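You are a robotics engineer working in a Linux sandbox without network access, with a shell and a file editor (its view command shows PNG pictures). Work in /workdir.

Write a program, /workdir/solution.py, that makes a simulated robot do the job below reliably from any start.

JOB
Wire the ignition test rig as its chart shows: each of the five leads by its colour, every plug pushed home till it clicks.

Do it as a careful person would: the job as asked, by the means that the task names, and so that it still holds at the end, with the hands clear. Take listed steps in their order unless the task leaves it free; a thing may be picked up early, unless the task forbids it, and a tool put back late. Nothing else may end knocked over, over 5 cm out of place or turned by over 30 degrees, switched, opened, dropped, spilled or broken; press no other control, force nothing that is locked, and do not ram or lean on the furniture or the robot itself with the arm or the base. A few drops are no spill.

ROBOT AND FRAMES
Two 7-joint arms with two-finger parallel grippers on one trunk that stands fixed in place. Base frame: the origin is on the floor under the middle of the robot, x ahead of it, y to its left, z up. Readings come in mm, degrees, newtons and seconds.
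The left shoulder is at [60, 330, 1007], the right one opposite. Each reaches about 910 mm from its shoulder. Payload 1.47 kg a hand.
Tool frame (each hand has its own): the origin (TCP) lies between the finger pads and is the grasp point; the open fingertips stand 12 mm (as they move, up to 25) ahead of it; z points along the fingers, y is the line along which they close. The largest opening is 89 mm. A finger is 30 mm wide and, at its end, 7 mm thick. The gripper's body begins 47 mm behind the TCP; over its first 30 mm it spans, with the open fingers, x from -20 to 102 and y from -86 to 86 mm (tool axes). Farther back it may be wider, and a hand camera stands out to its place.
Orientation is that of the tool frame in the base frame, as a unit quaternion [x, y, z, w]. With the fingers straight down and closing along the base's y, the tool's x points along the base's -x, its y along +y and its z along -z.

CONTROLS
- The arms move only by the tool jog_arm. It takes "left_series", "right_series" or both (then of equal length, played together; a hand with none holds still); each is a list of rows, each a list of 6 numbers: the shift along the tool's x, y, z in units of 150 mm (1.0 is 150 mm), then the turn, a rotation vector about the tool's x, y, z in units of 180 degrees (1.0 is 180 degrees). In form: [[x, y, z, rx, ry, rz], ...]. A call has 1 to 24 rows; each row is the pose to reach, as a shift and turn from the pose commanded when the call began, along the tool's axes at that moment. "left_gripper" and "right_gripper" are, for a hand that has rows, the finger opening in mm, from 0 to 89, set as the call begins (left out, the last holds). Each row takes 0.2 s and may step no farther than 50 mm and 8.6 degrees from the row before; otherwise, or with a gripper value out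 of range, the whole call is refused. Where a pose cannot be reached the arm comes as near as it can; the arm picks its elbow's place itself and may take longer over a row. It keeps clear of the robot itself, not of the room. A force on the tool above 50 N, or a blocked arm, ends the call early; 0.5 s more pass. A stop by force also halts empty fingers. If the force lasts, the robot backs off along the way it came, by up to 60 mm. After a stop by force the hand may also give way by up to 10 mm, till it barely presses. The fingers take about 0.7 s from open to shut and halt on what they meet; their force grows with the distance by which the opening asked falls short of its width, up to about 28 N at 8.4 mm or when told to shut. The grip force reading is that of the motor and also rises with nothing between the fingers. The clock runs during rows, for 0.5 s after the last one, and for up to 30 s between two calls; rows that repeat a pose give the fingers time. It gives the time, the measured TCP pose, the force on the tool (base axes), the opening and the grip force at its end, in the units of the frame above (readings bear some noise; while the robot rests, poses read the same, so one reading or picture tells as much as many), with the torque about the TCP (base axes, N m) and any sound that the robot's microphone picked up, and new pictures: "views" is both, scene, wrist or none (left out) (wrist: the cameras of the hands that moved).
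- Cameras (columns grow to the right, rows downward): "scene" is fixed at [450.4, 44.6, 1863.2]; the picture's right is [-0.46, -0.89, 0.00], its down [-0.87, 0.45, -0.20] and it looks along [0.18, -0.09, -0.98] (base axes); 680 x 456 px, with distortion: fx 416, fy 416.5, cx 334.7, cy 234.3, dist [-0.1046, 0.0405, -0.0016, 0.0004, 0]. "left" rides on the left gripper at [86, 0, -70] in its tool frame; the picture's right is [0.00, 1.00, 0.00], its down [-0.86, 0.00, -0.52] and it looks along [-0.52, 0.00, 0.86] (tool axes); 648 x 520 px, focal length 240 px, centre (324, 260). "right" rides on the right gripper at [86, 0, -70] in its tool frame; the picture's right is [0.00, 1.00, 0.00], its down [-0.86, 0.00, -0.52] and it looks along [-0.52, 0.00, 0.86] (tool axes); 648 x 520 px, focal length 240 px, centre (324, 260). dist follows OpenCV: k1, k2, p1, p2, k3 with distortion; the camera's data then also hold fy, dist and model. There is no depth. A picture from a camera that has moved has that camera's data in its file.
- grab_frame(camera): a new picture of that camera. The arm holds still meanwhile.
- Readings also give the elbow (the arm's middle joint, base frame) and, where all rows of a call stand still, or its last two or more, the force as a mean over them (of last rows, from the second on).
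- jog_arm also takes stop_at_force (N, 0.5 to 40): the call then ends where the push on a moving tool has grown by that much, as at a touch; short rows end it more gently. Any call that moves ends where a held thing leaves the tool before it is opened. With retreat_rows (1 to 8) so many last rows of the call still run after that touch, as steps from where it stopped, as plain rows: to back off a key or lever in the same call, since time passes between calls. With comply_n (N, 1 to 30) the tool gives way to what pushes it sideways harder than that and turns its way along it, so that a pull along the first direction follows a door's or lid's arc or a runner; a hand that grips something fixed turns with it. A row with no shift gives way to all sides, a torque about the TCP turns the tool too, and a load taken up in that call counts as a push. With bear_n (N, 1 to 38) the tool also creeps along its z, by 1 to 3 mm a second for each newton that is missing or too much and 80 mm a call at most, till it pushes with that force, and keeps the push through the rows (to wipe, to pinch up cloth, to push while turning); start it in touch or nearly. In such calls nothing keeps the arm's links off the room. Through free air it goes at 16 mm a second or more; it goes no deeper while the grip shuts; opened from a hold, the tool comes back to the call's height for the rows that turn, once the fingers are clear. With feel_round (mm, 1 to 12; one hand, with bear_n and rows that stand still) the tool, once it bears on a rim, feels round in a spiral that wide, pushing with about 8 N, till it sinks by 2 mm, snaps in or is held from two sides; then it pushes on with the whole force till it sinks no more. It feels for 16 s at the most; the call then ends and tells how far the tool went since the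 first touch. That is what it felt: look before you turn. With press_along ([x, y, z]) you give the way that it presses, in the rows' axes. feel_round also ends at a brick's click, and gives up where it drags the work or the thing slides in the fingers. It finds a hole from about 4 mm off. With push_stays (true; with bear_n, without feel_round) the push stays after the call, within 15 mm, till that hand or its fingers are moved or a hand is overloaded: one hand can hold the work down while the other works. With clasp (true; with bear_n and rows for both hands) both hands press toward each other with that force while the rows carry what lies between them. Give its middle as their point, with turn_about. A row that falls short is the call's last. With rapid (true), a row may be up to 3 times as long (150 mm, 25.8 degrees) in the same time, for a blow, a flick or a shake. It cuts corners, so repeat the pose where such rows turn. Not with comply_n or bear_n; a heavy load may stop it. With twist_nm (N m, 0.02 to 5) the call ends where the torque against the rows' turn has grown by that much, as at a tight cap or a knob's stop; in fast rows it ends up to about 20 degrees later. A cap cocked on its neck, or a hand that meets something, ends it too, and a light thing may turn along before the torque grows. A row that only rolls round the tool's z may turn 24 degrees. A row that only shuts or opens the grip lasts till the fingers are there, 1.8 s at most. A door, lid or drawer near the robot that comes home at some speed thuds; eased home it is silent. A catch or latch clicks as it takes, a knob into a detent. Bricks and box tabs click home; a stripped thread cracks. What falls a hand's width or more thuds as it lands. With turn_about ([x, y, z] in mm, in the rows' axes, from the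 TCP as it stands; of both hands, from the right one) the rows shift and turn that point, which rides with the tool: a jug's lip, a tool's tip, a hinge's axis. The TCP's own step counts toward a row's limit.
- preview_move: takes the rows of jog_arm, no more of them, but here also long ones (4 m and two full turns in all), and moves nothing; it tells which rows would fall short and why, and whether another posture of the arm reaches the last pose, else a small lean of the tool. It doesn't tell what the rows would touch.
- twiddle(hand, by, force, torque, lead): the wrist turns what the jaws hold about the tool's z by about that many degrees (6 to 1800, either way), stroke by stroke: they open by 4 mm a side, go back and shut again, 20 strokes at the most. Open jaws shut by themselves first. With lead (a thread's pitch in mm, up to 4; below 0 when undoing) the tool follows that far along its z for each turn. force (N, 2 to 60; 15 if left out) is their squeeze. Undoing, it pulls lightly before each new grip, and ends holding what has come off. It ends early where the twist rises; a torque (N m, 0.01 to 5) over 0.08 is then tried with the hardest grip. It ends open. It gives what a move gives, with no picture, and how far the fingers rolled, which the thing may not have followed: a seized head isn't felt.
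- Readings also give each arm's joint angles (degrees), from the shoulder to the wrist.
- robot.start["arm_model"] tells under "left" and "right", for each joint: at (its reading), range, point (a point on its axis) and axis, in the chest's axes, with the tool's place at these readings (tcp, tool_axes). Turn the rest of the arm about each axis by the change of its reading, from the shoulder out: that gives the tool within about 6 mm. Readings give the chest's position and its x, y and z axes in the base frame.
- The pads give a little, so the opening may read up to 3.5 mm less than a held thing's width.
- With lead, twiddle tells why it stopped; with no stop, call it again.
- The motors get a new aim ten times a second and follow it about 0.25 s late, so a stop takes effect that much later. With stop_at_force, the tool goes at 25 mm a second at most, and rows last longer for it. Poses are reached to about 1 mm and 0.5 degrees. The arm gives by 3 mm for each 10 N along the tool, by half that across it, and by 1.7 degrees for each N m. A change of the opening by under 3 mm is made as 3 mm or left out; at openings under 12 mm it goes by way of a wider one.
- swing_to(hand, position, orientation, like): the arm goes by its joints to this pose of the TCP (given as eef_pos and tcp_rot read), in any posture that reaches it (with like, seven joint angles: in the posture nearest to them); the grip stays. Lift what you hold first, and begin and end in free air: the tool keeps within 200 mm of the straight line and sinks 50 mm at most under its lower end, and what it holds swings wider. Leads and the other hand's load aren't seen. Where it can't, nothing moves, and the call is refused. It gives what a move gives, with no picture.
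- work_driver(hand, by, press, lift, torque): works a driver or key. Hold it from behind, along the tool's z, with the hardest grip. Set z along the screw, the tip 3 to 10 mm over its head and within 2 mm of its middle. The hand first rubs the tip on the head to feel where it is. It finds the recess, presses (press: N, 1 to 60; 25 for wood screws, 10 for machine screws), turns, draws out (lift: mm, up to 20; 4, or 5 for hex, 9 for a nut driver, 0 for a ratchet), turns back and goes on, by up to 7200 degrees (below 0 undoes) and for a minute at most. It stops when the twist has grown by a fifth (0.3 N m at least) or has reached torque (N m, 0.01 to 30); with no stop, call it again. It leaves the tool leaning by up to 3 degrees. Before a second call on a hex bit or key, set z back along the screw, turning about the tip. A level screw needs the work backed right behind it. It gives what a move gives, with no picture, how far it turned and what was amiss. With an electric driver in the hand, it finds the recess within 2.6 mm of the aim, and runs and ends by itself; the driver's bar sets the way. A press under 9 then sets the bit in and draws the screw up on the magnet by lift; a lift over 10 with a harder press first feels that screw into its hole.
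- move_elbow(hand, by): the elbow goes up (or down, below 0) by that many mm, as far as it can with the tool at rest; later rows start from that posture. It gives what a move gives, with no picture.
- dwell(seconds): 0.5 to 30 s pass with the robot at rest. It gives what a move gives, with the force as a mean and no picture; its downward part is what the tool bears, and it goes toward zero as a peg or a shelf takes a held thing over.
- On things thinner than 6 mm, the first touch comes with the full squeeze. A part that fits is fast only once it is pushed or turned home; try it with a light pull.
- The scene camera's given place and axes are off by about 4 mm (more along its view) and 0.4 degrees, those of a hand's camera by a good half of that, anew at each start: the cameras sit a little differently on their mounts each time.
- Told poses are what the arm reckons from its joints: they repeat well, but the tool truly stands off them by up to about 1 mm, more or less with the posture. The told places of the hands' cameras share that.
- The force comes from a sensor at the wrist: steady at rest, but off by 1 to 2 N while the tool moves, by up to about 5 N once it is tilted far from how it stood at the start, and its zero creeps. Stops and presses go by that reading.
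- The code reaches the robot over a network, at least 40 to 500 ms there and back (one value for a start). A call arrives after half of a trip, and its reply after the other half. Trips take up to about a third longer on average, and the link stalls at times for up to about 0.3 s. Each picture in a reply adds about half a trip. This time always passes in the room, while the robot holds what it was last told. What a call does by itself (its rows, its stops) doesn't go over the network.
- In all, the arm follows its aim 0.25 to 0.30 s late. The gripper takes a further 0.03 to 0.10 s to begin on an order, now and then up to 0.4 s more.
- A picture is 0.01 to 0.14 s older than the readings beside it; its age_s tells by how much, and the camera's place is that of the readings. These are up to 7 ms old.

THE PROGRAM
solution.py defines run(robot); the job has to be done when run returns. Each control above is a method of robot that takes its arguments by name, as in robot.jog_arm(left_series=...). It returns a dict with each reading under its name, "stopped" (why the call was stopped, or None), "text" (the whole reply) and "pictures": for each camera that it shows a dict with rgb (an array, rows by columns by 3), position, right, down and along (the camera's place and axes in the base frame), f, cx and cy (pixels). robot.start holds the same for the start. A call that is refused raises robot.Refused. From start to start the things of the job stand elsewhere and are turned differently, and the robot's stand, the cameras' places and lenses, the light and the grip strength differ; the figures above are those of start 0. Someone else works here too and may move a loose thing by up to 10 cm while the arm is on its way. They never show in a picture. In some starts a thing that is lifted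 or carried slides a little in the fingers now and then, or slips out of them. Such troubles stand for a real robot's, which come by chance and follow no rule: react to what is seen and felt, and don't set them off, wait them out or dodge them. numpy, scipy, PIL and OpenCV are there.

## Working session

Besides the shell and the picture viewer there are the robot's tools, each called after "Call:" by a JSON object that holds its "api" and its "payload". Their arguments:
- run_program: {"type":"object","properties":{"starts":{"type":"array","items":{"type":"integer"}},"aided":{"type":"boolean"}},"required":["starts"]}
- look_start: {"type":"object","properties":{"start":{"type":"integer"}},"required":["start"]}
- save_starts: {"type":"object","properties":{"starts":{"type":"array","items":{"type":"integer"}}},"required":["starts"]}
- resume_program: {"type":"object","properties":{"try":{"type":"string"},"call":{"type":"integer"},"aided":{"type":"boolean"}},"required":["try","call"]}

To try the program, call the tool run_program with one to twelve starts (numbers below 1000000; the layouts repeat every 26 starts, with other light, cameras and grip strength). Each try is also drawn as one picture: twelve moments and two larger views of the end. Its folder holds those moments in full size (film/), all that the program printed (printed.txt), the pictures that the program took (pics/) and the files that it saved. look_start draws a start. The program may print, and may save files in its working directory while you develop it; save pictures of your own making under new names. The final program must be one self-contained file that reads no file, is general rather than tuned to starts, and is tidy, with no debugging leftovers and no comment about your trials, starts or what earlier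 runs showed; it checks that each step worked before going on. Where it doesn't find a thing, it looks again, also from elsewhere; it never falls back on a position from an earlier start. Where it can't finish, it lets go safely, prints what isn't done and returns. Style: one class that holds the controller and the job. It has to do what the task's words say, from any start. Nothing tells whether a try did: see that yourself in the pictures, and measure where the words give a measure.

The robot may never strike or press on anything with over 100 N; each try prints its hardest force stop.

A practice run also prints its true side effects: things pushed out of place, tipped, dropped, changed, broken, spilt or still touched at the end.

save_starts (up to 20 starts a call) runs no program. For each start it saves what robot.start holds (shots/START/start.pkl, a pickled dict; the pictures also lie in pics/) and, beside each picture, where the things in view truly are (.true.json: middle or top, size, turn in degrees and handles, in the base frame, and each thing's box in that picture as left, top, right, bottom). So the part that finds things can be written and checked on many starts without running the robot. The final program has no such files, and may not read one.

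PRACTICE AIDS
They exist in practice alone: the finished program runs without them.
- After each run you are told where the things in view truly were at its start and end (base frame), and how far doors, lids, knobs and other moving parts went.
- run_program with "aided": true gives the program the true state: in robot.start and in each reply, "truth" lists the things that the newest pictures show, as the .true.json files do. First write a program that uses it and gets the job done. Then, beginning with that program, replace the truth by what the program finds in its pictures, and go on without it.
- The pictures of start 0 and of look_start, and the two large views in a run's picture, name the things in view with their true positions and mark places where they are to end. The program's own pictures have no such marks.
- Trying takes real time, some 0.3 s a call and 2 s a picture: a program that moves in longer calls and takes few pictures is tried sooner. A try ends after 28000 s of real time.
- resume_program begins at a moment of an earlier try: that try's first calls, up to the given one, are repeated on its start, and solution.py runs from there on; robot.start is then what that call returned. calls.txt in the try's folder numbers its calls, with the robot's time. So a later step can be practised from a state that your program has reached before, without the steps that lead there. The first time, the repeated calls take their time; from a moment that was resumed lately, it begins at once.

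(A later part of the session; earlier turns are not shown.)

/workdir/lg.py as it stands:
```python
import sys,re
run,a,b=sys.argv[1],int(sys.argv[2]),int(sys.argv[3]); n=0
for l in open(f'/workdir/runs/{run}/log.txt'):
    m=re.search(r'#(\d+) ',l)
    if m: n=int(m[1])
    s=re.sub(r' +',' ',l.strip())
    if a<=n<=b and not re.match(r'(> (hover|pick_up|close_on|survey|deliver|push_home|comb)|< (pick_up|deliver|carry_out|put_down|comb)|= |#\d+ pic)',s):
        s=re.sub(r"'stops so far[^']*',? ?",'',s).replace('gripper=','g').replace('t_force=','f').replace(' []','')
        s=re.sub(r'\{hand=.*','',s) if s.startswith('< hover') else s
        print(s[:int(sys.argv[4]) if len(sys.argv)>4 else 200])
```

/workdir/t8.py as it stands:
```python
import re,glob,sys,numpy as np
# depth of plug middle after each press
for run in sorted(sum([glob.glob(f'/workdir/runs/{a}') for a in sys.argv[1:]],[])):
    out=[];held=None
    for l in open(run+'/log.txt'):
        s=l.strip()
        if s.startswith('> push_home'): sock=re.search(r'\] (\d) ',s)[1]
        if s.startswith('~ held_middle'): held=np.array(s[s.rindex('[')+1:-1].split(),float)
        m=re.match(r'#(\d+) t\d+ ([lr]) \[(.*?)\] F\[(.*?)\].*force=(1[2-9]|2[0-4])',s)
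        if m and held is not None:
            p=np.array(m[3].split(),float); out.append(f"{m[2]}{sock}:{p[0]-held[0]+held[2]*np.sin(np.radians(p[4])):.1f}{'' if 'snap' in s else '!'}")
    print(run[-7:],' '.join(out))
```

View /workdir/runs/022_start131/film.png

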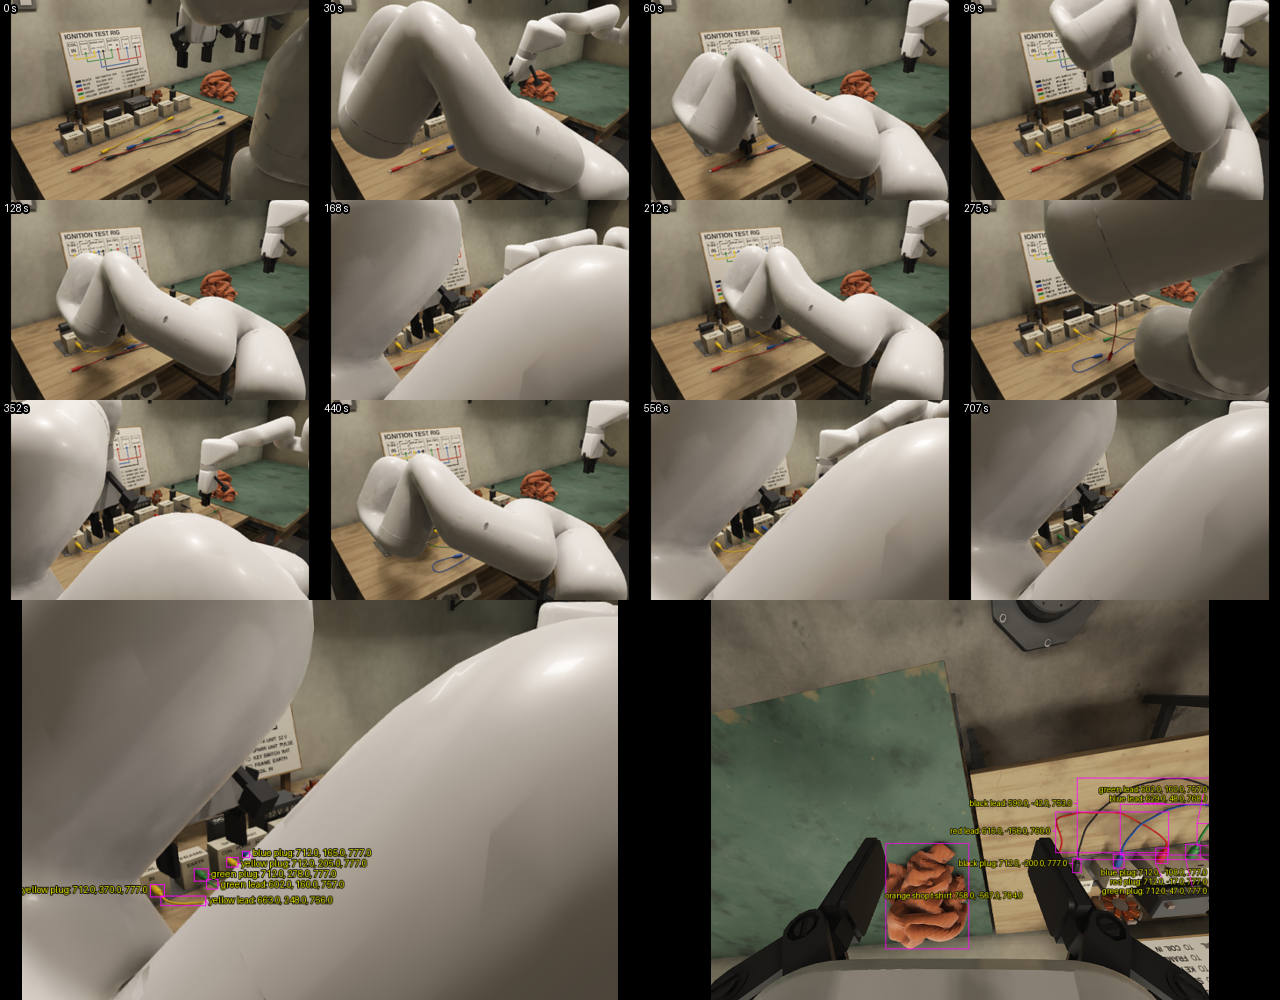

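```bash
cd /workdir && ls runs/022_start131/pics | tail -8; cat see.py | head -30; python3 lg.py 022_start131 276 285 200
```

```text
321_left.json
321_left.png
322_right.json
322_right.png
324_left.json
324_left.png
325_right.json
325_right.png
from crop import *
import re
def picmap(run):
    f=[x for x in sorted(glob.glob(f'/workdir/runs/{run}/pics/*.png'),key=lambda p:(int(p.split('/')[-1].split('_')[0]),p)) if not x.split('/')[-1].startswith('000')]
    n=[int(m[1]) for m in re.finditer(r'#(\d+) pic',open(f'/workdir/runs/{run}/log.txt').read())]
    return dict(zip(n,f))
def near(m,n): return m[min(k for k in m if k>=n)] if n<=max(m) else m[max(m)]
if __name__=='__main__':
    # see.py cols zoom box run:n,n,n ...
    cols=int(sys.argv[1]); k=float(sys.argv[2]); box=None if sys.argv[3]=='-' else [int(v) for v in sys.argv[3].split(',')]
    ims=[]
    for a in sys.argv[4:]:
        run,ns=a.split(':'); m=picmap(run)
        for n in ns.split(','):
            im=rd(near(m,int(n)))[::-1,::-1]
            if box: im=im[box[1]:box[3],box[0]:box[2]]
            im=np.ascontiguousarray(up(im,k) if k!=1 else im); cv2.putText(im,f'{run[9:]}:{n}',(4,14),0,0.5,(255,255,0),1); ims.append(im)
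    grid(ims,'a',cols)
#276 t696 l [-29.5 -1.6 114.5 -0.3 -0.1 -10.1] F[-0.1, -0.9, -0.2] o21.6 f4
#277 t698 l [-29.5 -1.6 114.3 -0.3 -0.1 -10.1] F[-0.1, -0.9, -0.2] o88.7 g89.0
> check_seats
> seat_gaps
#278 t701 l [-49.9 240.2 169.6 5. -0.3 0.1] F[0.1, -1.0, -0.1] o88.7 | r [ -50.5 -239.3 170. -5.1 -0.2 -0. ] F[0.1, 0.1, 0.1] o88.7 g89.0 g89.0
#281 t703 l [-49.9 110.3 170.6 5.1 0.1 -0.1] F[0.1, -1.0, 0.1] o88.7 | r [ -50.1 -110. 169.8 -4.9 0. -0.2] F[0.2, 0.2, 0.2] o88.7 g89.0 g89.0
< seat_gaps [ 0.5 0.2 -0.5 -0.5 0. -0.2 0. -0.5 1. 0.5]
< check_seats None
#284 t707 l [-323.8 357.1 259.7 10. -0. -0.1] F[-0.1, -1.2, 0.0] o88.7 | r [-324.7 -484.7 257.3 -10.1 -0. 0.2] F[0.0, 0.2, 0.1] o88.7
```

```bash
cd /workdir && sed -n 305,437p src/c_job.py
```

```text
        return min([grasp.cost for grasp in grasps if grasp] + [25.0])

    def roll_for(self, hand, socket):
        """The least roll about the plug with which that hand reaches a socket, or None."""
        for roll in -SIDES[hand] * np.arange(0, 31, 10):
            if self.spare_reach(hand, holding(USUAL_HOLD, seat(socket), 0, roll)) > 22:
                return roll
        return None

    def takers(self, socket):
        return [hand for hand in SIDES if self.roll_for(hand, socket) is not None]

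    def effort(self, hand, plug, socket, boxes):
        """What it costs that hand to take a plug and bring it to the socket, or to the other hand."""
        grasp, roll = self.best_grasp(hand, plug, boxes, 2.5), self.roll_for(hand, socket)
        return grasp.cost + (7.0 if roll is None else abs(roll) / 20) if grasp else np.inf

    def clear_spot(self, hand, colour, socket, near):
        """How to lay a plug, not far from the pose `near`, so that it is easy to take to its socket."""
        spots, boxes, takers = bench_spots(), self.obstacles(), self.takers(socket)
        costs = 200 * crowding(self.tops, colour, spots) + [distance(spot, near) / 30 for spot in spots]
        for other in self.sockets(colour, seated=True):
            costs += 50 * ramp(np.linalg.norm(spots - seat(other), axis=1) - self.lead_length(colour), -110, -60)
        best = SimpleNamespace(middle=near[:3], yaw=near[3], cost=np.inf)
        for k, turn in product(np.argsort(costs), (0, 30, -30, 60, -60, 90, -90)):
            if costs[k] + abs(turn) / 25 < best.cost:
                plug = SimpleNamespace(middle=spots[k], yaw=self.wrist_turn(hand, spots[k], near[3] + turn))
                plug.cost = costs[k] + abs(plug.yaw - near[3]) / 25 + self.hardship(plug, boxes, takers)
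                if plug.cost < best.cost and self.grasp(hand, plug, USUAL_HOLD[0], boxes, 2.5):
                    best = plug
        return best

    def hoist(self, hand, colour, socket):
        """A path for the hand that lifts a lead off the others and, on the way to that socket, lays
        its far end along the bench's front edge; with the cost of taking it from there."""
        length, boxes = self.lead_length(colour), self.obstacles(socket)
        last = next(other for other, name in enumerate(self.chart) if name == colour and other != socket)
        takers = self.takers(last)
        spots = bench_spots()
        ways = [SimpleNamespace(path=[], cost=np.inf)]
        for spot, crowd in zip(spots, crowding(self.tops, colour, spots)):
            aside = SOCKET_Y[socket] - spot[1]
            if spot[0] > BENCH[0, 0] + 95 or not 120 < length - np.hypot(spot[0] - CARRY_X, aside) < 220:
                continue
            side, run = np.sign(aside), abs(aside) - 40
            for lift in (170, 120, 70):
                path = [np.array([spot[0], spot[1] + side * along, length + above, 0, pitch, 0])
                        for along, above, pitch in ((-70, lift, 65), (0, 0, 50), (run, -run, 30))]
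                if self.spare_reach(hand, path[0]) > 20:
                    cost = 80 * crowd + self.hardship(SimpleNamespace(middle=spot, yaw=-90 * side), boxes, takers)
                    cost += abs(spot[0] - BENCH[0, 0] - 65) / 20 + abs(spot[1] - SOCKET_Y[last]) / 150
                    ways.append(SimpleNamespace(path=path, cost=cost + (170 - lift) / 50))
                    break
        return min(ways, key=lambda way: way.cost)

    def harm(self, plug, socket, plugs):
        """What it costs the other leads when that plug goes next; leads close to the rig go first."""
        sockets = self.sockets(plug.colour)
        others = [other for other in plugs if other.colour != plug.colour]
        cost = sum(self.hardship(other, self.obstacles(socket)) - self.hardship(other, self.obstacles())
                   for other in others if other.middle[0] > -130)
        if len(sockets) == 2:
            high, low = SOCKET_Y[sockets]
            cost += 8 + 1.5 * sum(low - 25 < other.middle[1] < high + 25 and other.middle[0] > -190 for other in others)
        nearest = max(other.middle[0] for other in (plug, plug.partner) if other)
        return cost - 0.03 * nearest - 8 * ramp(nearest, -75, -25)

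    def sequel(self, plug, socket):
        """What it costs later when a lead's first plug goes straight to that socket.

        A lead that is folded far back hooks round the leads that lie on it.
        """
        if plug.partner is None:
            return 30.0
        last = next(other for other in self.sockets(plug.colour) if other != socket)
        cost = 18 * ramp((plug.middle[1] - SOCKET_Y[socket]) * np.sign(last - socket), 115, 230)
        after = self.obstacles(socket)
        moved = dragged(plug.partner, seat(socket) - (60, 0, 0), self.lead_length(plug.colour) - 50)
        if moved:
            return cost + 2 + 80 * crowding(self.tops, plug.colour, moved.middle[None])[0] + self.hardship(moved, after)
        return cost + min([self.effort(hand, plug.partner, last, after) for hand in SIDES] + [30.0])

    def plans(self, plug, plugs):
        """Every way to bring a loose plug to its socket, with its cost; a plan without a hand is to
        lay the lead anew. A plan's chore is the part of its cost that putting it off would not save."""
        colour, sockets = plug.colour, self.sockets(plug.colour)
        if plug.partner:
            socket = sockets[0 if plug.middle[1] > plug.partner.middle[1] else 1]
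        else:
            socket = min(sockets, key=lambda socket: abs(SOCKET_Y[socket] - plug.middle[1]))
        cost = self.harm(plug, socket, plugs)
        anew = 15 + 4 * self.relaid[colour] if len(sockets) == 1 else 55 + 12 * self.relaid[colour]
        yield SimpleNamespace(plug=plug, hand=None, cost=cost + anew, chore=0.0)
        cost += 20 * max(0.62 - plug.quality, 0) + self.troubles[colour]
        later = self.sequel(plug, socket) if len(sockets) == 2 else 0.0
        for hand in SIDES:
            own = cost + self.effort(hand, plug, socket, self.obstacles()) + 4 * self.misses[hand, socket]
            ways = [([], later)]
            if own < np.inf and later > 10:
                hoist = self.hoist(hand, colour, socket)
                ways.append((hoist.path, 10 + hoist.cost))
            for path, chore in ways:
                yield SimpleNamespace(plug=plug, hand=hand, socket=socket, path=path, cost=own + chore, chore=chore)

    def next_plan(self, plugs):
        """The best plan for the lead that should go next, or None if no plug is in sight."""
        plans = [plan for plug in plugs for plan in self.plans(plug, plugs)]
        bests = {plan.plug.colour: plan for plan in sorted(plans, key=lambda plan: -plan.cost)}
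        return min(bests.values(), key=lambda plan: plan.cost - 0.7 * plan.chore, default=None)

    # Taking a plug from the bench.

    def hover(self, hand, plug):
        """Look at a plug from just above it; gives it as it lies now, with the way to take it."""
        for _ in range(3):
            grasp = self.best_grasp(hand, plug, self.obstacles(), 1.5)
            if grasp is None:
                break
            above = advanced(grasp.pose, -78)
            if not self.approach(hand, [advanced(above, -40), above], grasp.opening):
                break
            area = np.clip(plug.middle[:2] + np.array([[-75.0], [75.0]]), *BENCH)
            seen = fit_lying_plug(self.map_area(hand, area, 0.8, self.obstacles()), plug.colour, *plug.middle[:2])
            if seen.quality < 0.45:
                break
            if distance(seen.middle, plug.middle) < 8 and abs(wrap(seen.yaw - plug.yaw)) < 20:
                return seen, self.best_grasp(hand, seen, self.obstacles(), 1.5)
            plug = seen
        return plug, None

    def close_on(self, grasp, flatten):
        """Come down over a plug and grip it; gives where its middle is in the tool, or None.
```

```bash
cd /workdir && python3 see.py 2 1 - 022_start131:279,280,282,283
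```

```text
(no output)
```

View /workdir/v/a.png

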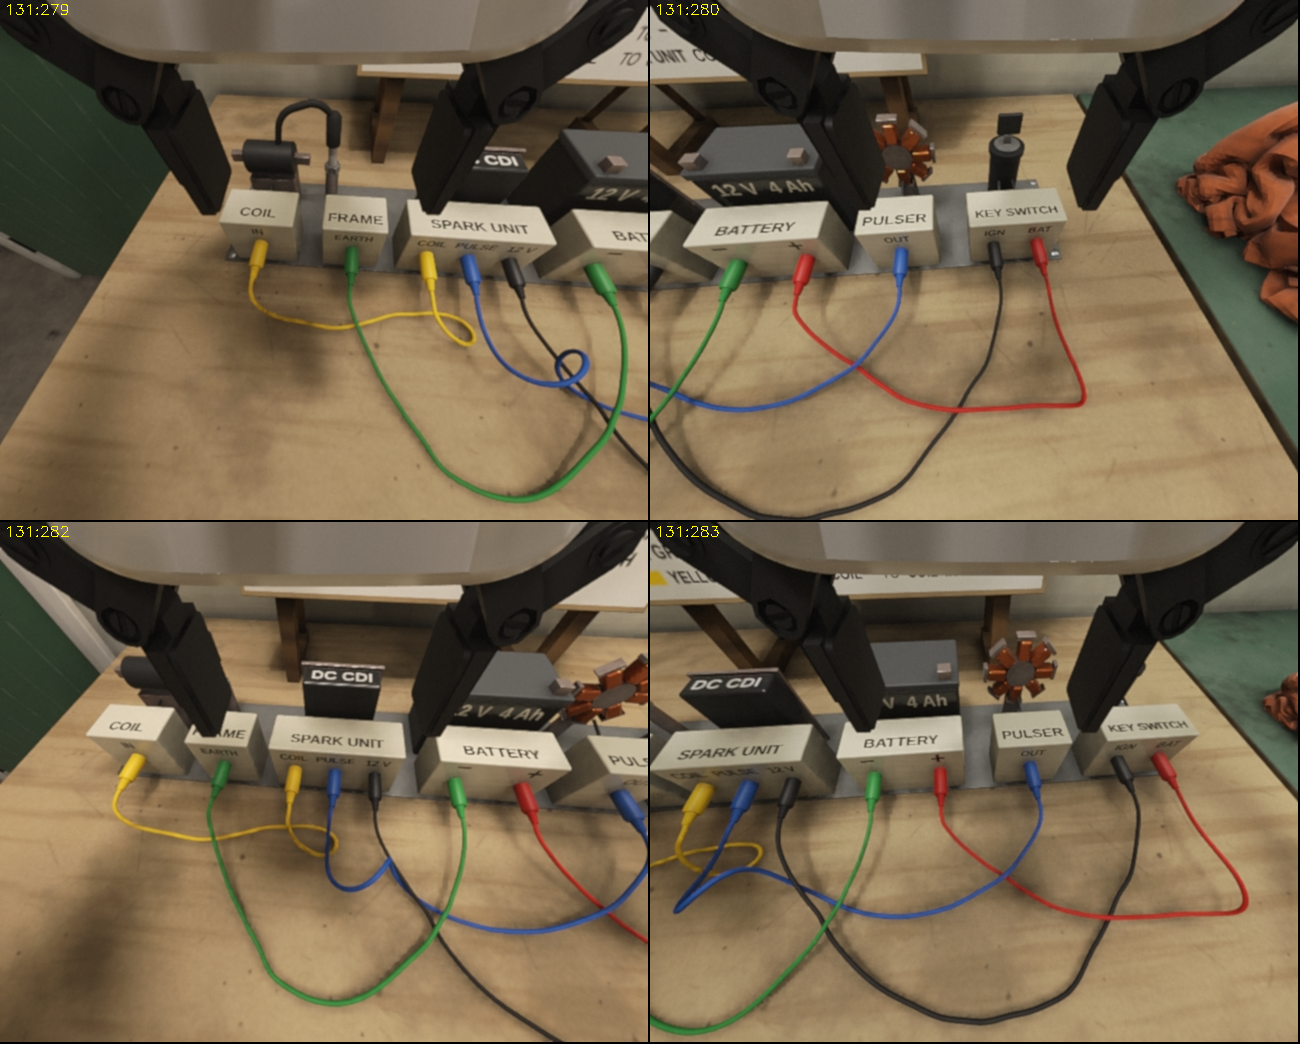

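```bash
cd /workdir && ls runs/022_start127 runs/022_start127/film | head -40; cat runs/022_start127/printed.txt | head; python3 lg.py 022_start127 50 112 210
```

```text
runs/022_start127:
calls.txt
film
film.png
log.txt
pics
printed.txt
solution.py

runs/022_start127/film:
00_0s.png
01_40s.png
02_66s.png
03_112s.png
04_148s.png
05_216s.png
06_284s.png
07_406s.png
08_528s.png
09_746s.png
10_887s.png
11_1013s.png
seated 10
#50 t94 l [-22.8 307.2 115.7 -0.1 -0.2 -0.1] F[0.2, 0.1, 0.1] o88.4 g89.0
#51 t96 l [-149.8 189.5 239.1 5. 0.1 -0. ] F[0.1, 0.0, -0.1] o24.4 | r [-149.8 -190.1 240.3 -4.8 -0. 0.2] F[0.0, 0.0, 0.0] o24.4 g24.0 g24.0
< survey [red(-162,307,97 q0.86 c[0, 0, 0]) red(-126,-129,-90 q0.81 c[1, 0, 0]) yellow(-64,3,-60 q0.86 c[70, 7, 0]) green(-88,107,95 q0.80 c[0, 0, 86]) green(-50,-340,-85 q0.78 c[0, 0, 0]) blue(-175,-394,-88 q0
> carry_out [{plug=yellow(-64,3,-60 q0.86 c[70, 7, 0]) hand=right socket=2 path=[] cost=5.7 chore=0.0}]
#54 t100 l [-274.5 406.4 261.1 9.9 -0.4 0.2] F[0.4, 0.0, 0.1] o24.4 | r [-66.1 7.2 101.9 -60.3 0.1 0.1] F[0.0, 0.1, -0.1] o24.4 g24.0 g24.0
< hover [yellow(-64,3,-61 q0.89 c[75, 26, 0]) 
#56 t102 r [-63.4 -1.3 45.7 -60.9 0.2 -0. ] F[-0.2, -0.1, -0.1] o24.4 g24.0
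#57 t105 r [-61.6 -1. 28.8 -60.9 0.2 -0. ] F[-0.1, 0.0, 0.1] o24.4 f2.5
#58 t106 r [-61.6 -1. 28.8 -60.9 0.2 -0. ] F[-0.1, 0.1, 0.0] o24.4
#59 t107 r [-61.6 -1. 28.9 -60.9 0.2 -0. ] F[-0.1, -0.1, 0.1] o12.8 g0.0
< close_on [ 4. 0. 22.4]
#60 t112 r [-72.5 18.8 95.3 -60.9 0.2 -0. ] F[-0.1, 0.0, -0.2] o12.8 f6
> put_down [right [ 4. 0. 22.4] {middle=[-88. 175. 6.5] yaw=-30.9 cost=7.8}]
#61 t117 r [-82.4 141.1 97.7 -37.4 -0.1 0.1] F[-0.2, 0.0, -0.2] o12.8 f6 ['right hand out of reach, approached as far as the arm can: row 6 (row 6: the arm is stretched; short by 10.0 mm and 2.0 degrees)']
> slacken [right]
< slacken None
#62 t122 r [-82.8 141. 29.9 -36.8 -0.1 0.1] F[-0.3, 0.1, 0.2] o12.8 f3
#63 t124 r [-82.7 141. 30.3 -36.8 -0.1 0.1] F[0.2, 0.3, 0.7] o21.6 g22.0
#64 t128 r [-83.6 139.2 115.4 -37.3 -0.3 0.1] F[0.1, 0.0, -0.2] o21.6 f4
#65 t130 r [-83.7 139.2 115.3 -37.3 -0.3 0.1] F[0.1, -0.1, -0.1] o88.8 g89.0
#66 t133 l [-150.3 190.1 239.9 4.9 -0.1 0. ] F[0.7, 0.4, -0.1] o24.4 | r [-152. -190. 239.3 -5.3 0.1 0.1] F[0.1, 0.1, -0.1] o23.6 g24.0 g24.0
< survey [red(-127,-130,-90 q0.81 c[1, 0, 0]) red(-163,310,93 q0.73 c[71, 120, 51]) yellow(-88,142,-26 q0.85 c[11, 0, 0]) green(-90,105,105 q0.81 c[0, 0, 0]) green(-50,-338,-84 q0.79 c[0, 0, 0]) blue(-175,-395,
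> carry_out [{plug=yellow(-88,142,-26 q0.85 c[11, 0, 0]) hand=left socket=2 path=[] cost=5.0 chore=0.0}]
#69 t138 l [-92.6 144.4 103.1 -26.1 0.1 0.2] F[0.2, 0.0, 0.3] o24.4 | r [-274.3 -432.9 259.9 -9.8 0.1 0.1] F[0.2, 0.0, 0.2] o23.6 g24.0 g24.0
< hover [yellow(-88,141,-27 q0.89 c[24, 0, 0]) 
#71 t140 l [-93.3 142.9 45.5 -26.6 -0.1 -0.1] F[0.6, -0.4, 0.4] o24.4 g24.0
#72 t141 l [-92.8 143.5 35.5 -27.1 -0.1 -0.2] F[0.3, 0.0, 0.2] o24.4 f2.5
#73 t142 l [-92.6 143.7 34.3 -27.1 0.1 0.2] F[-0.1, -0.1, -0.1] o24.4 f2.5
#74 t144 l [-92.4 143.7 34.8 -27.1 0.1 0.2] F[0.4, 0.1, 0.0] o24.4 g24.0
#75 t148 l [-92.9 143.8 114.9 -27.1 0.1 0.2] F[-0.1, 0.0, 0.1] o24.4 f4
#76 t150 l [-92.9 143.8 114.8 -27.1 0.1 0.2] F[-0.1, 0.2, 0.1] o88.8 g89.0
< close_on None
#77 t152 l [-150.7 190.3 239.8 5. 0.1 -0. ] F[0.6, 0.2, 0.1] o23.6 | r [-150.1 -189.5 240.3 -4.8 -0.1 0.2] F[0.4, 0.1, 0.0] o23.6 g24.0 g24.0
< survey [red(-126,-129,-90 q0.81 c[1, 0, 0]) red(-162,310,92 q0.74 c[67, 119, 47]) yellow(-87,142,-27 q0.86 c[4, 0, 0]) green(-90,104,107 q0.81 c[0, 0, 0]) green(-50,-337,-84 q0.79 c[0, 0, 0]) blue(-175,-394,-
> carry_out [{plug=yellow(-87,142,-27 q0.86 c[4, 0, 0]) hand=left socket=2 path=[] cost=10.2 chore=0.0}]
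#80 t157 l [-99.1 147.5 103.6 -27.1 0.1 0. ] F[0.0, 0.1, 0.0] o23.6 | r [-276.1 -433.1 260.7 -10.2 0.2 -0.2] F[0.1, 0.1, 0.0] o23.6 g24.0 g24.0
< hover [yellow(-87,141,-27 q0.89 c[6, 0, 0]) 
#82 t159 l [-98.8 147.1 44.9 -27. 0. -0.1] F[0.4, -0.1, 0.0] o23.6 g24.0
#83 t160 l [-98.4 147. 31.2 -27. 0. -0.1] F[0.1, 0.2, 0.7] o23.6 f2.5
#84 t162 l [-99.3 146.9 30.3 -27. 0. -0.1] F[0.1, 0.2, 1.0] o23.6 f2.5
#85 t163 l [-99.3 146.8 30.5 -27. 0. -0.1] F[0.2, -0.1, 0.6] o23.6
#86 t165 l [-99.3 146.7 30.7 -27. 0. -0.1] F[-0.1, 0.0, 0.8] o12.8 g0.0
< close_on [-13. 0. 24.2]
#87 t173 l [-52. 141.3 60.8 -0.2 -0. 0.3] F[0.1, -0.1, 0.2] o12.8 f6
~ held_tilt [0.5 True]
~ held_middle [0.0 None] [-13.1 -0. 24.2]
#89 t175 l [-50.1 142.8 60.8 -0.2 -0. 0.3] F[0.2, 0.1, -0.1] o12.8 f6
#90 t176 l [-48.1 141.8 61.6 0.3 -0.1 -0.3] F[0.3, -0.1, 0.1] o12.8 f6
#91 t179 l [-35.9 142.1 60.8 0. 0.2 0.1] F[2.6, 0.1, -0.3] o12.4 f6
#92 t182 l [-28.1 141.2 66. 0.2 -0. 0. ] F[-1.3, 0.9, 6.3] o0.0 f20.380839829258242
#93 t183 l [-38.5 142. 65.2 0.2 0.3 -0. ] F[0.3, 0.0, 1.7] o0.0 ['stopped in row 4 (left hand): the held thing left the tool; the commanded pose is now the measured one']
< push_home False
#94 t185 l [-38.5 142. 64.1 0.2 0.3 -0. ] F[0.4, 0.1, 0.0] o22.0 g22.0
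#95 t188 l [-38.5 141.7 115.3 0.2 0.3 -0. ] F[0.0, 0.1, 0.4] o22.0 f4
#96 t190 l [-38.5 141.7 115.1 0.2 0.3 -0. ] F[0.0, 0.0, 0.2] o88.8 g89.0
#97 t193 l [-150.2 190.7 240.1 4.8 -0.2 0. ] F[0.1, 0.0, 0.4] o23.6 | r [-149.6 -190.4 240.5 -4.9 0.1 0. ] F[0.0, 0.0, 0.1] o23.6 g24.0 g24.0
< survey [red(-163,310,93 q0.86 c[0, 0, 0]) red(-126,-130,-91 q0.80 c[1, 0, 0]) yellow(-33,139,-4 q0.61 c[0, 0, 0]) green(-91,105,107 q0.81 c[0, 0, 0]) green(-50,-338,-84 q0.78 c[0, 0, 0]) blue(-175,-395,-88 q0
> carry_out [{plug=yellow(-33,139,-4 q0.61 c[0, 0, 0]) hand=left socket=2 path=[] cost=4.5 chore=0.0}]
#100 t197 l [-38.6 139.4 103.4 -3.7 0.1 0. ] F[0.1, -0.1, 0.2] o23.6 | r [-275.7 -433.1 259.5 -9.9 0.2 0. ] F[0.2, -0.1, -0.1] o23.6 g24.0 g24.0
< hover [yellow(-31,142,0 q0.56 c[0, 0, 0]) 
#102 t199 l [-37.2 142.1 45.7 0. 0.3 0. ] F[-0.3, 0.1, 0.2] o23.6 g24.0
#103 t202 l [-37.7 142.1 28.8 0. -0.5 0. ] F[0.1, 0.1, 0.2] o23.6 f2.5
#104 t203 l [-37.7 142.1 28.9 0. -0.5 0. ] F[0.2, 0.2, 0.0] o23.6
#105 t204 l [-37.7 142.1 28.9 0. -0.5 0. ] F[0.1, 0.1, 0.2] o12.4 g0.0
#106 t208 l [-37.3 141.8 25.7 0.2 0.2 -0.1] F[-8.6, 4.4, 15.2] o12.4 f20
< close_on [-6. 0. 19.2]
#107 t209 l [-37.5 141.7 26.4 0.2 -0.1 -0.2] F[-1.1, 0.4, 2.2] o12.4 f6
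> slacken [left]
< slacken None
> put_down [left [-6. 0. 19.2] {middle=[-88. 175. 6.5] yaw=0.2 cost=2.4}]
#108 t210 l [-40.2 141.9 27.1 0.1 -0. -0.1] F[-5.3, 1.1, 2.4] o12.4 f6
> slacken [left]
#109 t213 l [-77.9 149.5 26.5 0.1 -0. -0.1] F[0.2, 0.0, 0.4] o12.4 f10.412947441089742
< slacken None
#110 t216 l [-77.7 149.6 25.1 0.1 -0. -0.1] F[0.1, 0.0, 0.5] o12.4 f3
#111 t218 l [-77.7 149.6 25.2 0.1 -0. -0.1] F[-0.3, -0.3, 0.3] o22.0 g22.0
#112 t222 l [-78.1 149.4 114.9 0.1 -0. -0.1] F[0.0, 0.0, 0.1] o22.0 f4
```

```bash
cd /workdir && for r in 017 020 022; do python3 summ.py "${r}_*" -f; done > /tmp/all.txt 2>&1; python3 - <<'E'
import re
rows=[]
for l in open('/tmp/all.txt'):
    m=re.search(r' z(\d+\.?\d*)',l)
    if m and (' OK' in l or 'MISS' in l):
        rows.append((float(m[1]), 'OK' if ' OK' in l else ('LOST' if 'LOST' in l else 'MISS'), 'G-13' in l, 'feel' in l))
import collections
c=collections.Counter((round(z),o) for z,o,_,_ in rows)
for k in sorted(c): print(k,c[k])
E
grep -E "LOST|MISS" /tmp/all.txt | cut -c1-170; grep -c thud runs/0{17,20,22}_*/log.txt
```

```text
(15, 'OK') 1
(16, 'OK') 7
(19, 'MISS') 2
(19, 'OK') 126
(21, 'OK') 2
(22, 'OK') 16
(23, 'OK') 17
(24, 'LOST') 1
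(24, 'OK') 2
  #76 blue(-172,102,96 q0.76 c[0, 0, 0]) l>3 H:q0.79 z19.1 t-1.0 t0.4 t0.8X MISS DOWN
  #322 blue(-154,260,130 q0.83 c[48, 0, 51]) l>3 H:q0.85 G21 z19.1 LOST slack
  #77 yellow(-87,142,-27 q0.86 c[4, 0, 0]) l>2 H:q0.89 G-13 z24.2 t0.5 LOST MISS
  #350 red(-242,-78,14 q0.84 c[0, 0, 0]) r>6 H:q0.77 z19.1 t-13.2 t-13.4 t-13.2 feel MISS DOWN
runs/017_start10/log.txt:0
runs/017_start11/log.txt:0
runs/017_start12/log.txt:0
runs/017_start13/log.txt:1
runs/017_start14/log.txt:0
runs/017_start15/log.txt:0
runs/020_start16/log.txt:0
runs/020_start17/log.txt:0
runs/020_start18/log.txt:0
runs/020_start19/log.txt:0
runs/020_start20/log.txt:0
runs/020_start21/log.txt:0
runs/022_start126/log.txt:0
runs/022_start127/log.txt:0
runs/022_start128/log.txt:0
runs/022_start129/log.txt:0
runs/022_start130/log.txt:0
runs/022_start131/log.txt:0
```

```bash
cd /workdir && python3 lg.py 022_start126 281 320 200 | cut -c1-200 | grep -v "^< survey" | head -60
```

```text
#281 t836 l [-22.4 -40.5 106.6 -0.2 2.1 -29.5] F[1.0, -0.1, 0.2] o88.8 g89.0
#282 t839 l [-151.2 190.2 239.7 5.1 0.3 -0.1] F[0.4, 0.1, 0.1] o23.7 | r [-150.3 -189.9 240.5 -5.1 0.1 0. ] F[0.0, -0.4, -0.1] o23.7 g24.0 g24.0
> carry_out [{plug=blue(-111,169,80 q0.60 c[78, 70, 72]) hand=left socket=3 path=[] cost=25.7 chore=6.4}]
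#285 t843 l [-109.3 181. 102.8 80. -0.2 0.1] F[0.2, 0.1, 0.0] o23.7 | r [-323.6 -433. 259.7 -9.9 -0.2 -0.1] F[-0.1, -0.6, 0.0] o23.7 g24.0 g24.0
< hover [blue(-112,168,77 q0.65 c[118, 134, 60]) 
#287 t845 l [-107.7 189.6 45.4 77.1 0.1 0.2] F[0.1, -0.1, 0.4] o23.7 g24.0
#288 t848 l [-107.6 189. 28.9 77.1 0.1 0.2] F[0.2, 0.1, 0.4] o23.7 f2.5
#289 t849 l [-107.6 188.9 29.1 77.1 0.1 0.2] F[0.3, 0.1, 0.2] o23.7
#290 t851 l [-105.6 188.3 33.6 77.2 0. -0.2] F[0.8, 0.5, 7.0] o0.0 g0.0
#291 t853 l [-105.7 188.2 33.9 77.2 0. -0.2] F[0.5, 0.1, -0.3] o23.9 g24.0
#292 t858 l [-107.1 188.6 110.3 77.2 0. -0.2] F[0.2, -0.4, 0.0] o23.9 f4
#293 t860 l [-107.1 188.6 110.2 76.8 0. -0.2] F[0.3, 0.0, -0.2] o88.8 g89.0
< close_on None
#294 t863 l [-149.7 190.7 240.6 5.4 -0.3 -0.1] F[0.5, -0.1, -0.2] o23.7 | r [-150.2 -189.7 240.7 -5.2 0.2 0.1] F[0.0, -0.7, 0.0] o23.7 g24.0 g24.0
> carry_out [{plug=blue(-111,167,80 q0.62 c[75, 65, 67]) hand=left socket=3 path=[] cost=29.6 chore=6.4}]
#297 t867 l [-108.9 178.5 103. 79.6 0.3 0. ] F[0.4, 0.0, 0.2] o23.7 | r [-323.6 -432.9 260.4 -9.9 -0.1 -0.2] F[0.1, -0.4, 0.0] o23.7 g24.0 g24.0
< hover [blue(-112,167,78 q0.73 c[166, 94, 62]) 
#299 t869 l [-107.4 187.9 45. 78.2 0.1 -0.2] F[0.1, 0.0, 0.0] o23.7 g24.0
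#300 t872 l [-107.6 188.3 29.5 78.2 -0.2 -0. ] F[0.2, 0.0, 0.2] o23.7 f2.5
#301 t873 l [-107.6 188.3 29.5 78.2 -0.2 -0. ] F[0.2, 0.2, 0.2] o23.7
#302 t875 l [-105.7 187.4 33.8 77.9 -0.3 -0.4] F[0.3, 0.7, 6.8] o0.0 g0.0
#303 t877 l [-105.9 187.4 34. 77.9 -0.4 -0.3] F[-0.1, 0.1, 0.2] o23.9 g24.0
#304 t882 l [-107.5 188.2 110.6 77.9 -0. 0. ] F[0.3, 0.2, 0.1] o23.9 f4
#305 t884 l [-107.5 188.2 110.5 77.9 -0. 0. ] F[0.4, 0.0, 0.0] o88.8 g89.0
< close_on None
#306 t886 l [-149.9 190.7 239.8 5.3 -0.3 -0.4] F[0.3, 0.0, 0.3] o23.7 | r [-149.9 -189.4 240.8 -5.2 0.1 0.2] F[0.0, -0.6, 0.1] o23.7 g24.0 g24.0
> carry_out [{plug=blue(-112,166,81 q0.61 c[72, 85, 77]) hand=left socket=3 path=[] cost=35.1 chore=6.4}]
#309 t892 l [-109.1 179.1 102.7 80.6 0.4 -0. ] F[0.3, 0.2, -0.2] o23.7 | r [-323.6 -433.8 260.4 -9.9 -0.2 0.1] F[0.1, -0.6, 0.0] o23.7 g24.0 g24.0
< hover [blue(-112,167,79 q0.73 c[163, 87, 64]) 
#311 t894 l [-108.5 186.9 45. 79.3 -0.2 -0.1] F[0.0, 0.1, 0.3] o23.7 g24.0
#312 t896 l [-109. 187.1 29.9 78.8 0.1 0.2] F[0.1, 0.2, 0.1] o23.7 f2.5
#313 t898 l [-108.9 187.1 30. 78.8 0.1 0.2] F[0.1, -0.1, -0.1] o23.7
#314 t899 l [-107.3 186.7 33.6 78.8 0. -0.2] F[0.6, 0.5, 6.0] o0.0 g0.0
#315 t901 l [-107.4 186.7 33.9 78.8 0. -0.2] F[0.1, 0.1, 0.0] o23.9 g24.0
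#316 t906 l [-108.5 187.3 110.2 78.8 0. -0.2] F[0.3, 0.0, 0.0] o23.9 f4
#317 t908 l [-108.7 187.1 111.2 78.8 0. -0.2] F[0.3, 0.4, 0.2] o88.8 g89.0
< close_on None
#318 t911 l [-150. 189.5 240. 5. -0.1 0.3] F[0.1, 0.0, -0.1] o23.7 | r [-150.4 -189.7 239.1 -5.1 0.1 -0.2] F[-0.1, -0.7, 0.0] o23.7 g24.0 g24.0
> carry_out [{plug=blue(-80,-322,-82 q0.75 c[0, 24, 59]) hand=right socket=7 path=[[-208. 170. 566. 0. 65. 0.] [-208. 100. 496. 0. 50. 0.] [-208. -131. 265. 0. 30. 0.]] cost=37.6 chore=12.7}]
```

```bash
cd /workdir && python3 see.py 2 2 164,100,484,360 022_start126:286,298,310,283
```

```text
(no output)
```

View /workdir/v/a.png

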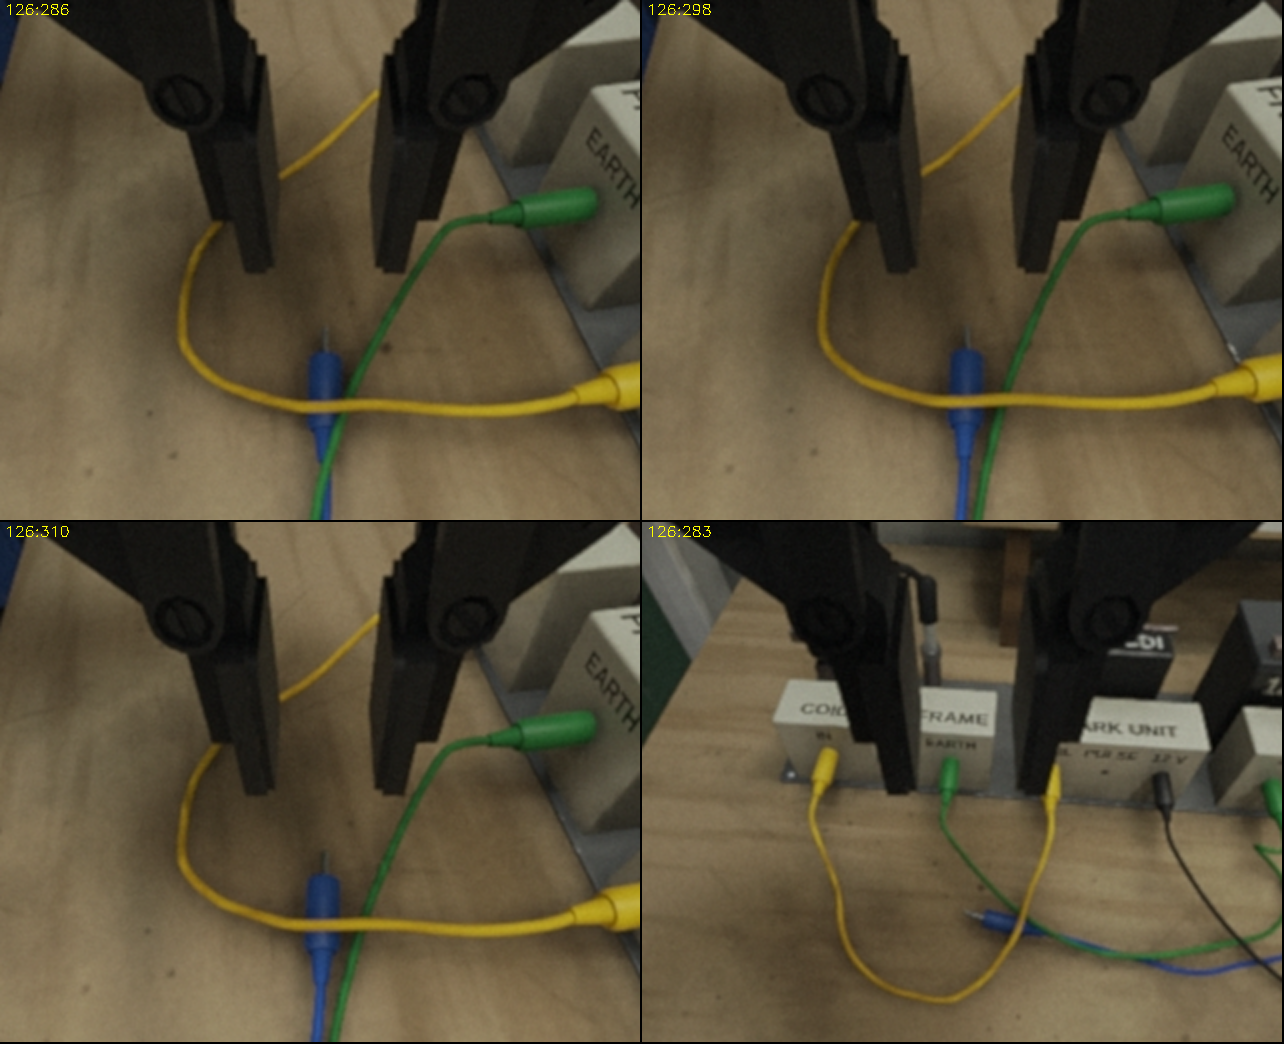

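```bash
cd /workdir && ls shots/0 shots/0/pics 2>/dev/null | head; f=$(find shots/0 -name '*.true.json' | head -1); head -c 600 $f; echo; grep -n "socket=1 " runs/022_start127/log.txt | cut -c1-150; python3 t8.py '022_start127' | head -20
```

```text
shots/0:
pics
start.pkl

shots/0/pics:
000_left.json
000_left.png
000_left.true.json
000_right.json
000_right.png
{"time_s": 0.0, "things": [{"name": "black lead", "centre": [558.0, 85.0, 742.0], "corners": [[547.0, 334.0, 746.0], [567.0, -164.0, 746.0], [567.0, -164.0, 746.0], [547.0, 334.0, 746.0]], "top_z": 746.0, "box": [223, 242, 386, 335]}, {"name": "black plug", "centre": [546.0, 359.0, 746.0], "size": [13.0, 13.0, 54.0], "yaw": 2.0, "tilt": 90, "foot_top_z": [740.0, 753.0], "box": [206, 334, 225, 345]}, {"name": "black plug", "centre": [568.0, -189.0, 746.0], "size": [13.0, 13.0, 54.0], "yaw": -178.0, "tilt": 90, "foot_top_z": [740.0, 753.0], "box": [385, 233, 401, 243]}, {"name": "blue lead", "ce
215:> carry_out [{plug=green(-91,105,107 q0.81 c[0, 0, 0]) hand=left socket=1 path=[] cost=13.2 chore=4.0}]
tart127 l0:-13.4 l2:-15.0! l2:-24.1! l1:-14.2 r5:-13.5 r8:-13.4 l4:-14.0 r9:-13.2 l0:-14.7 r0:-209.8! r2:-14.4 l3:-13.7 r7:-13.7 r9:-18.7! r9:-12.0 r6:-23.4! r6:-23.3! l6:-225.7! l6:-22.3! l6:-15.4
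```

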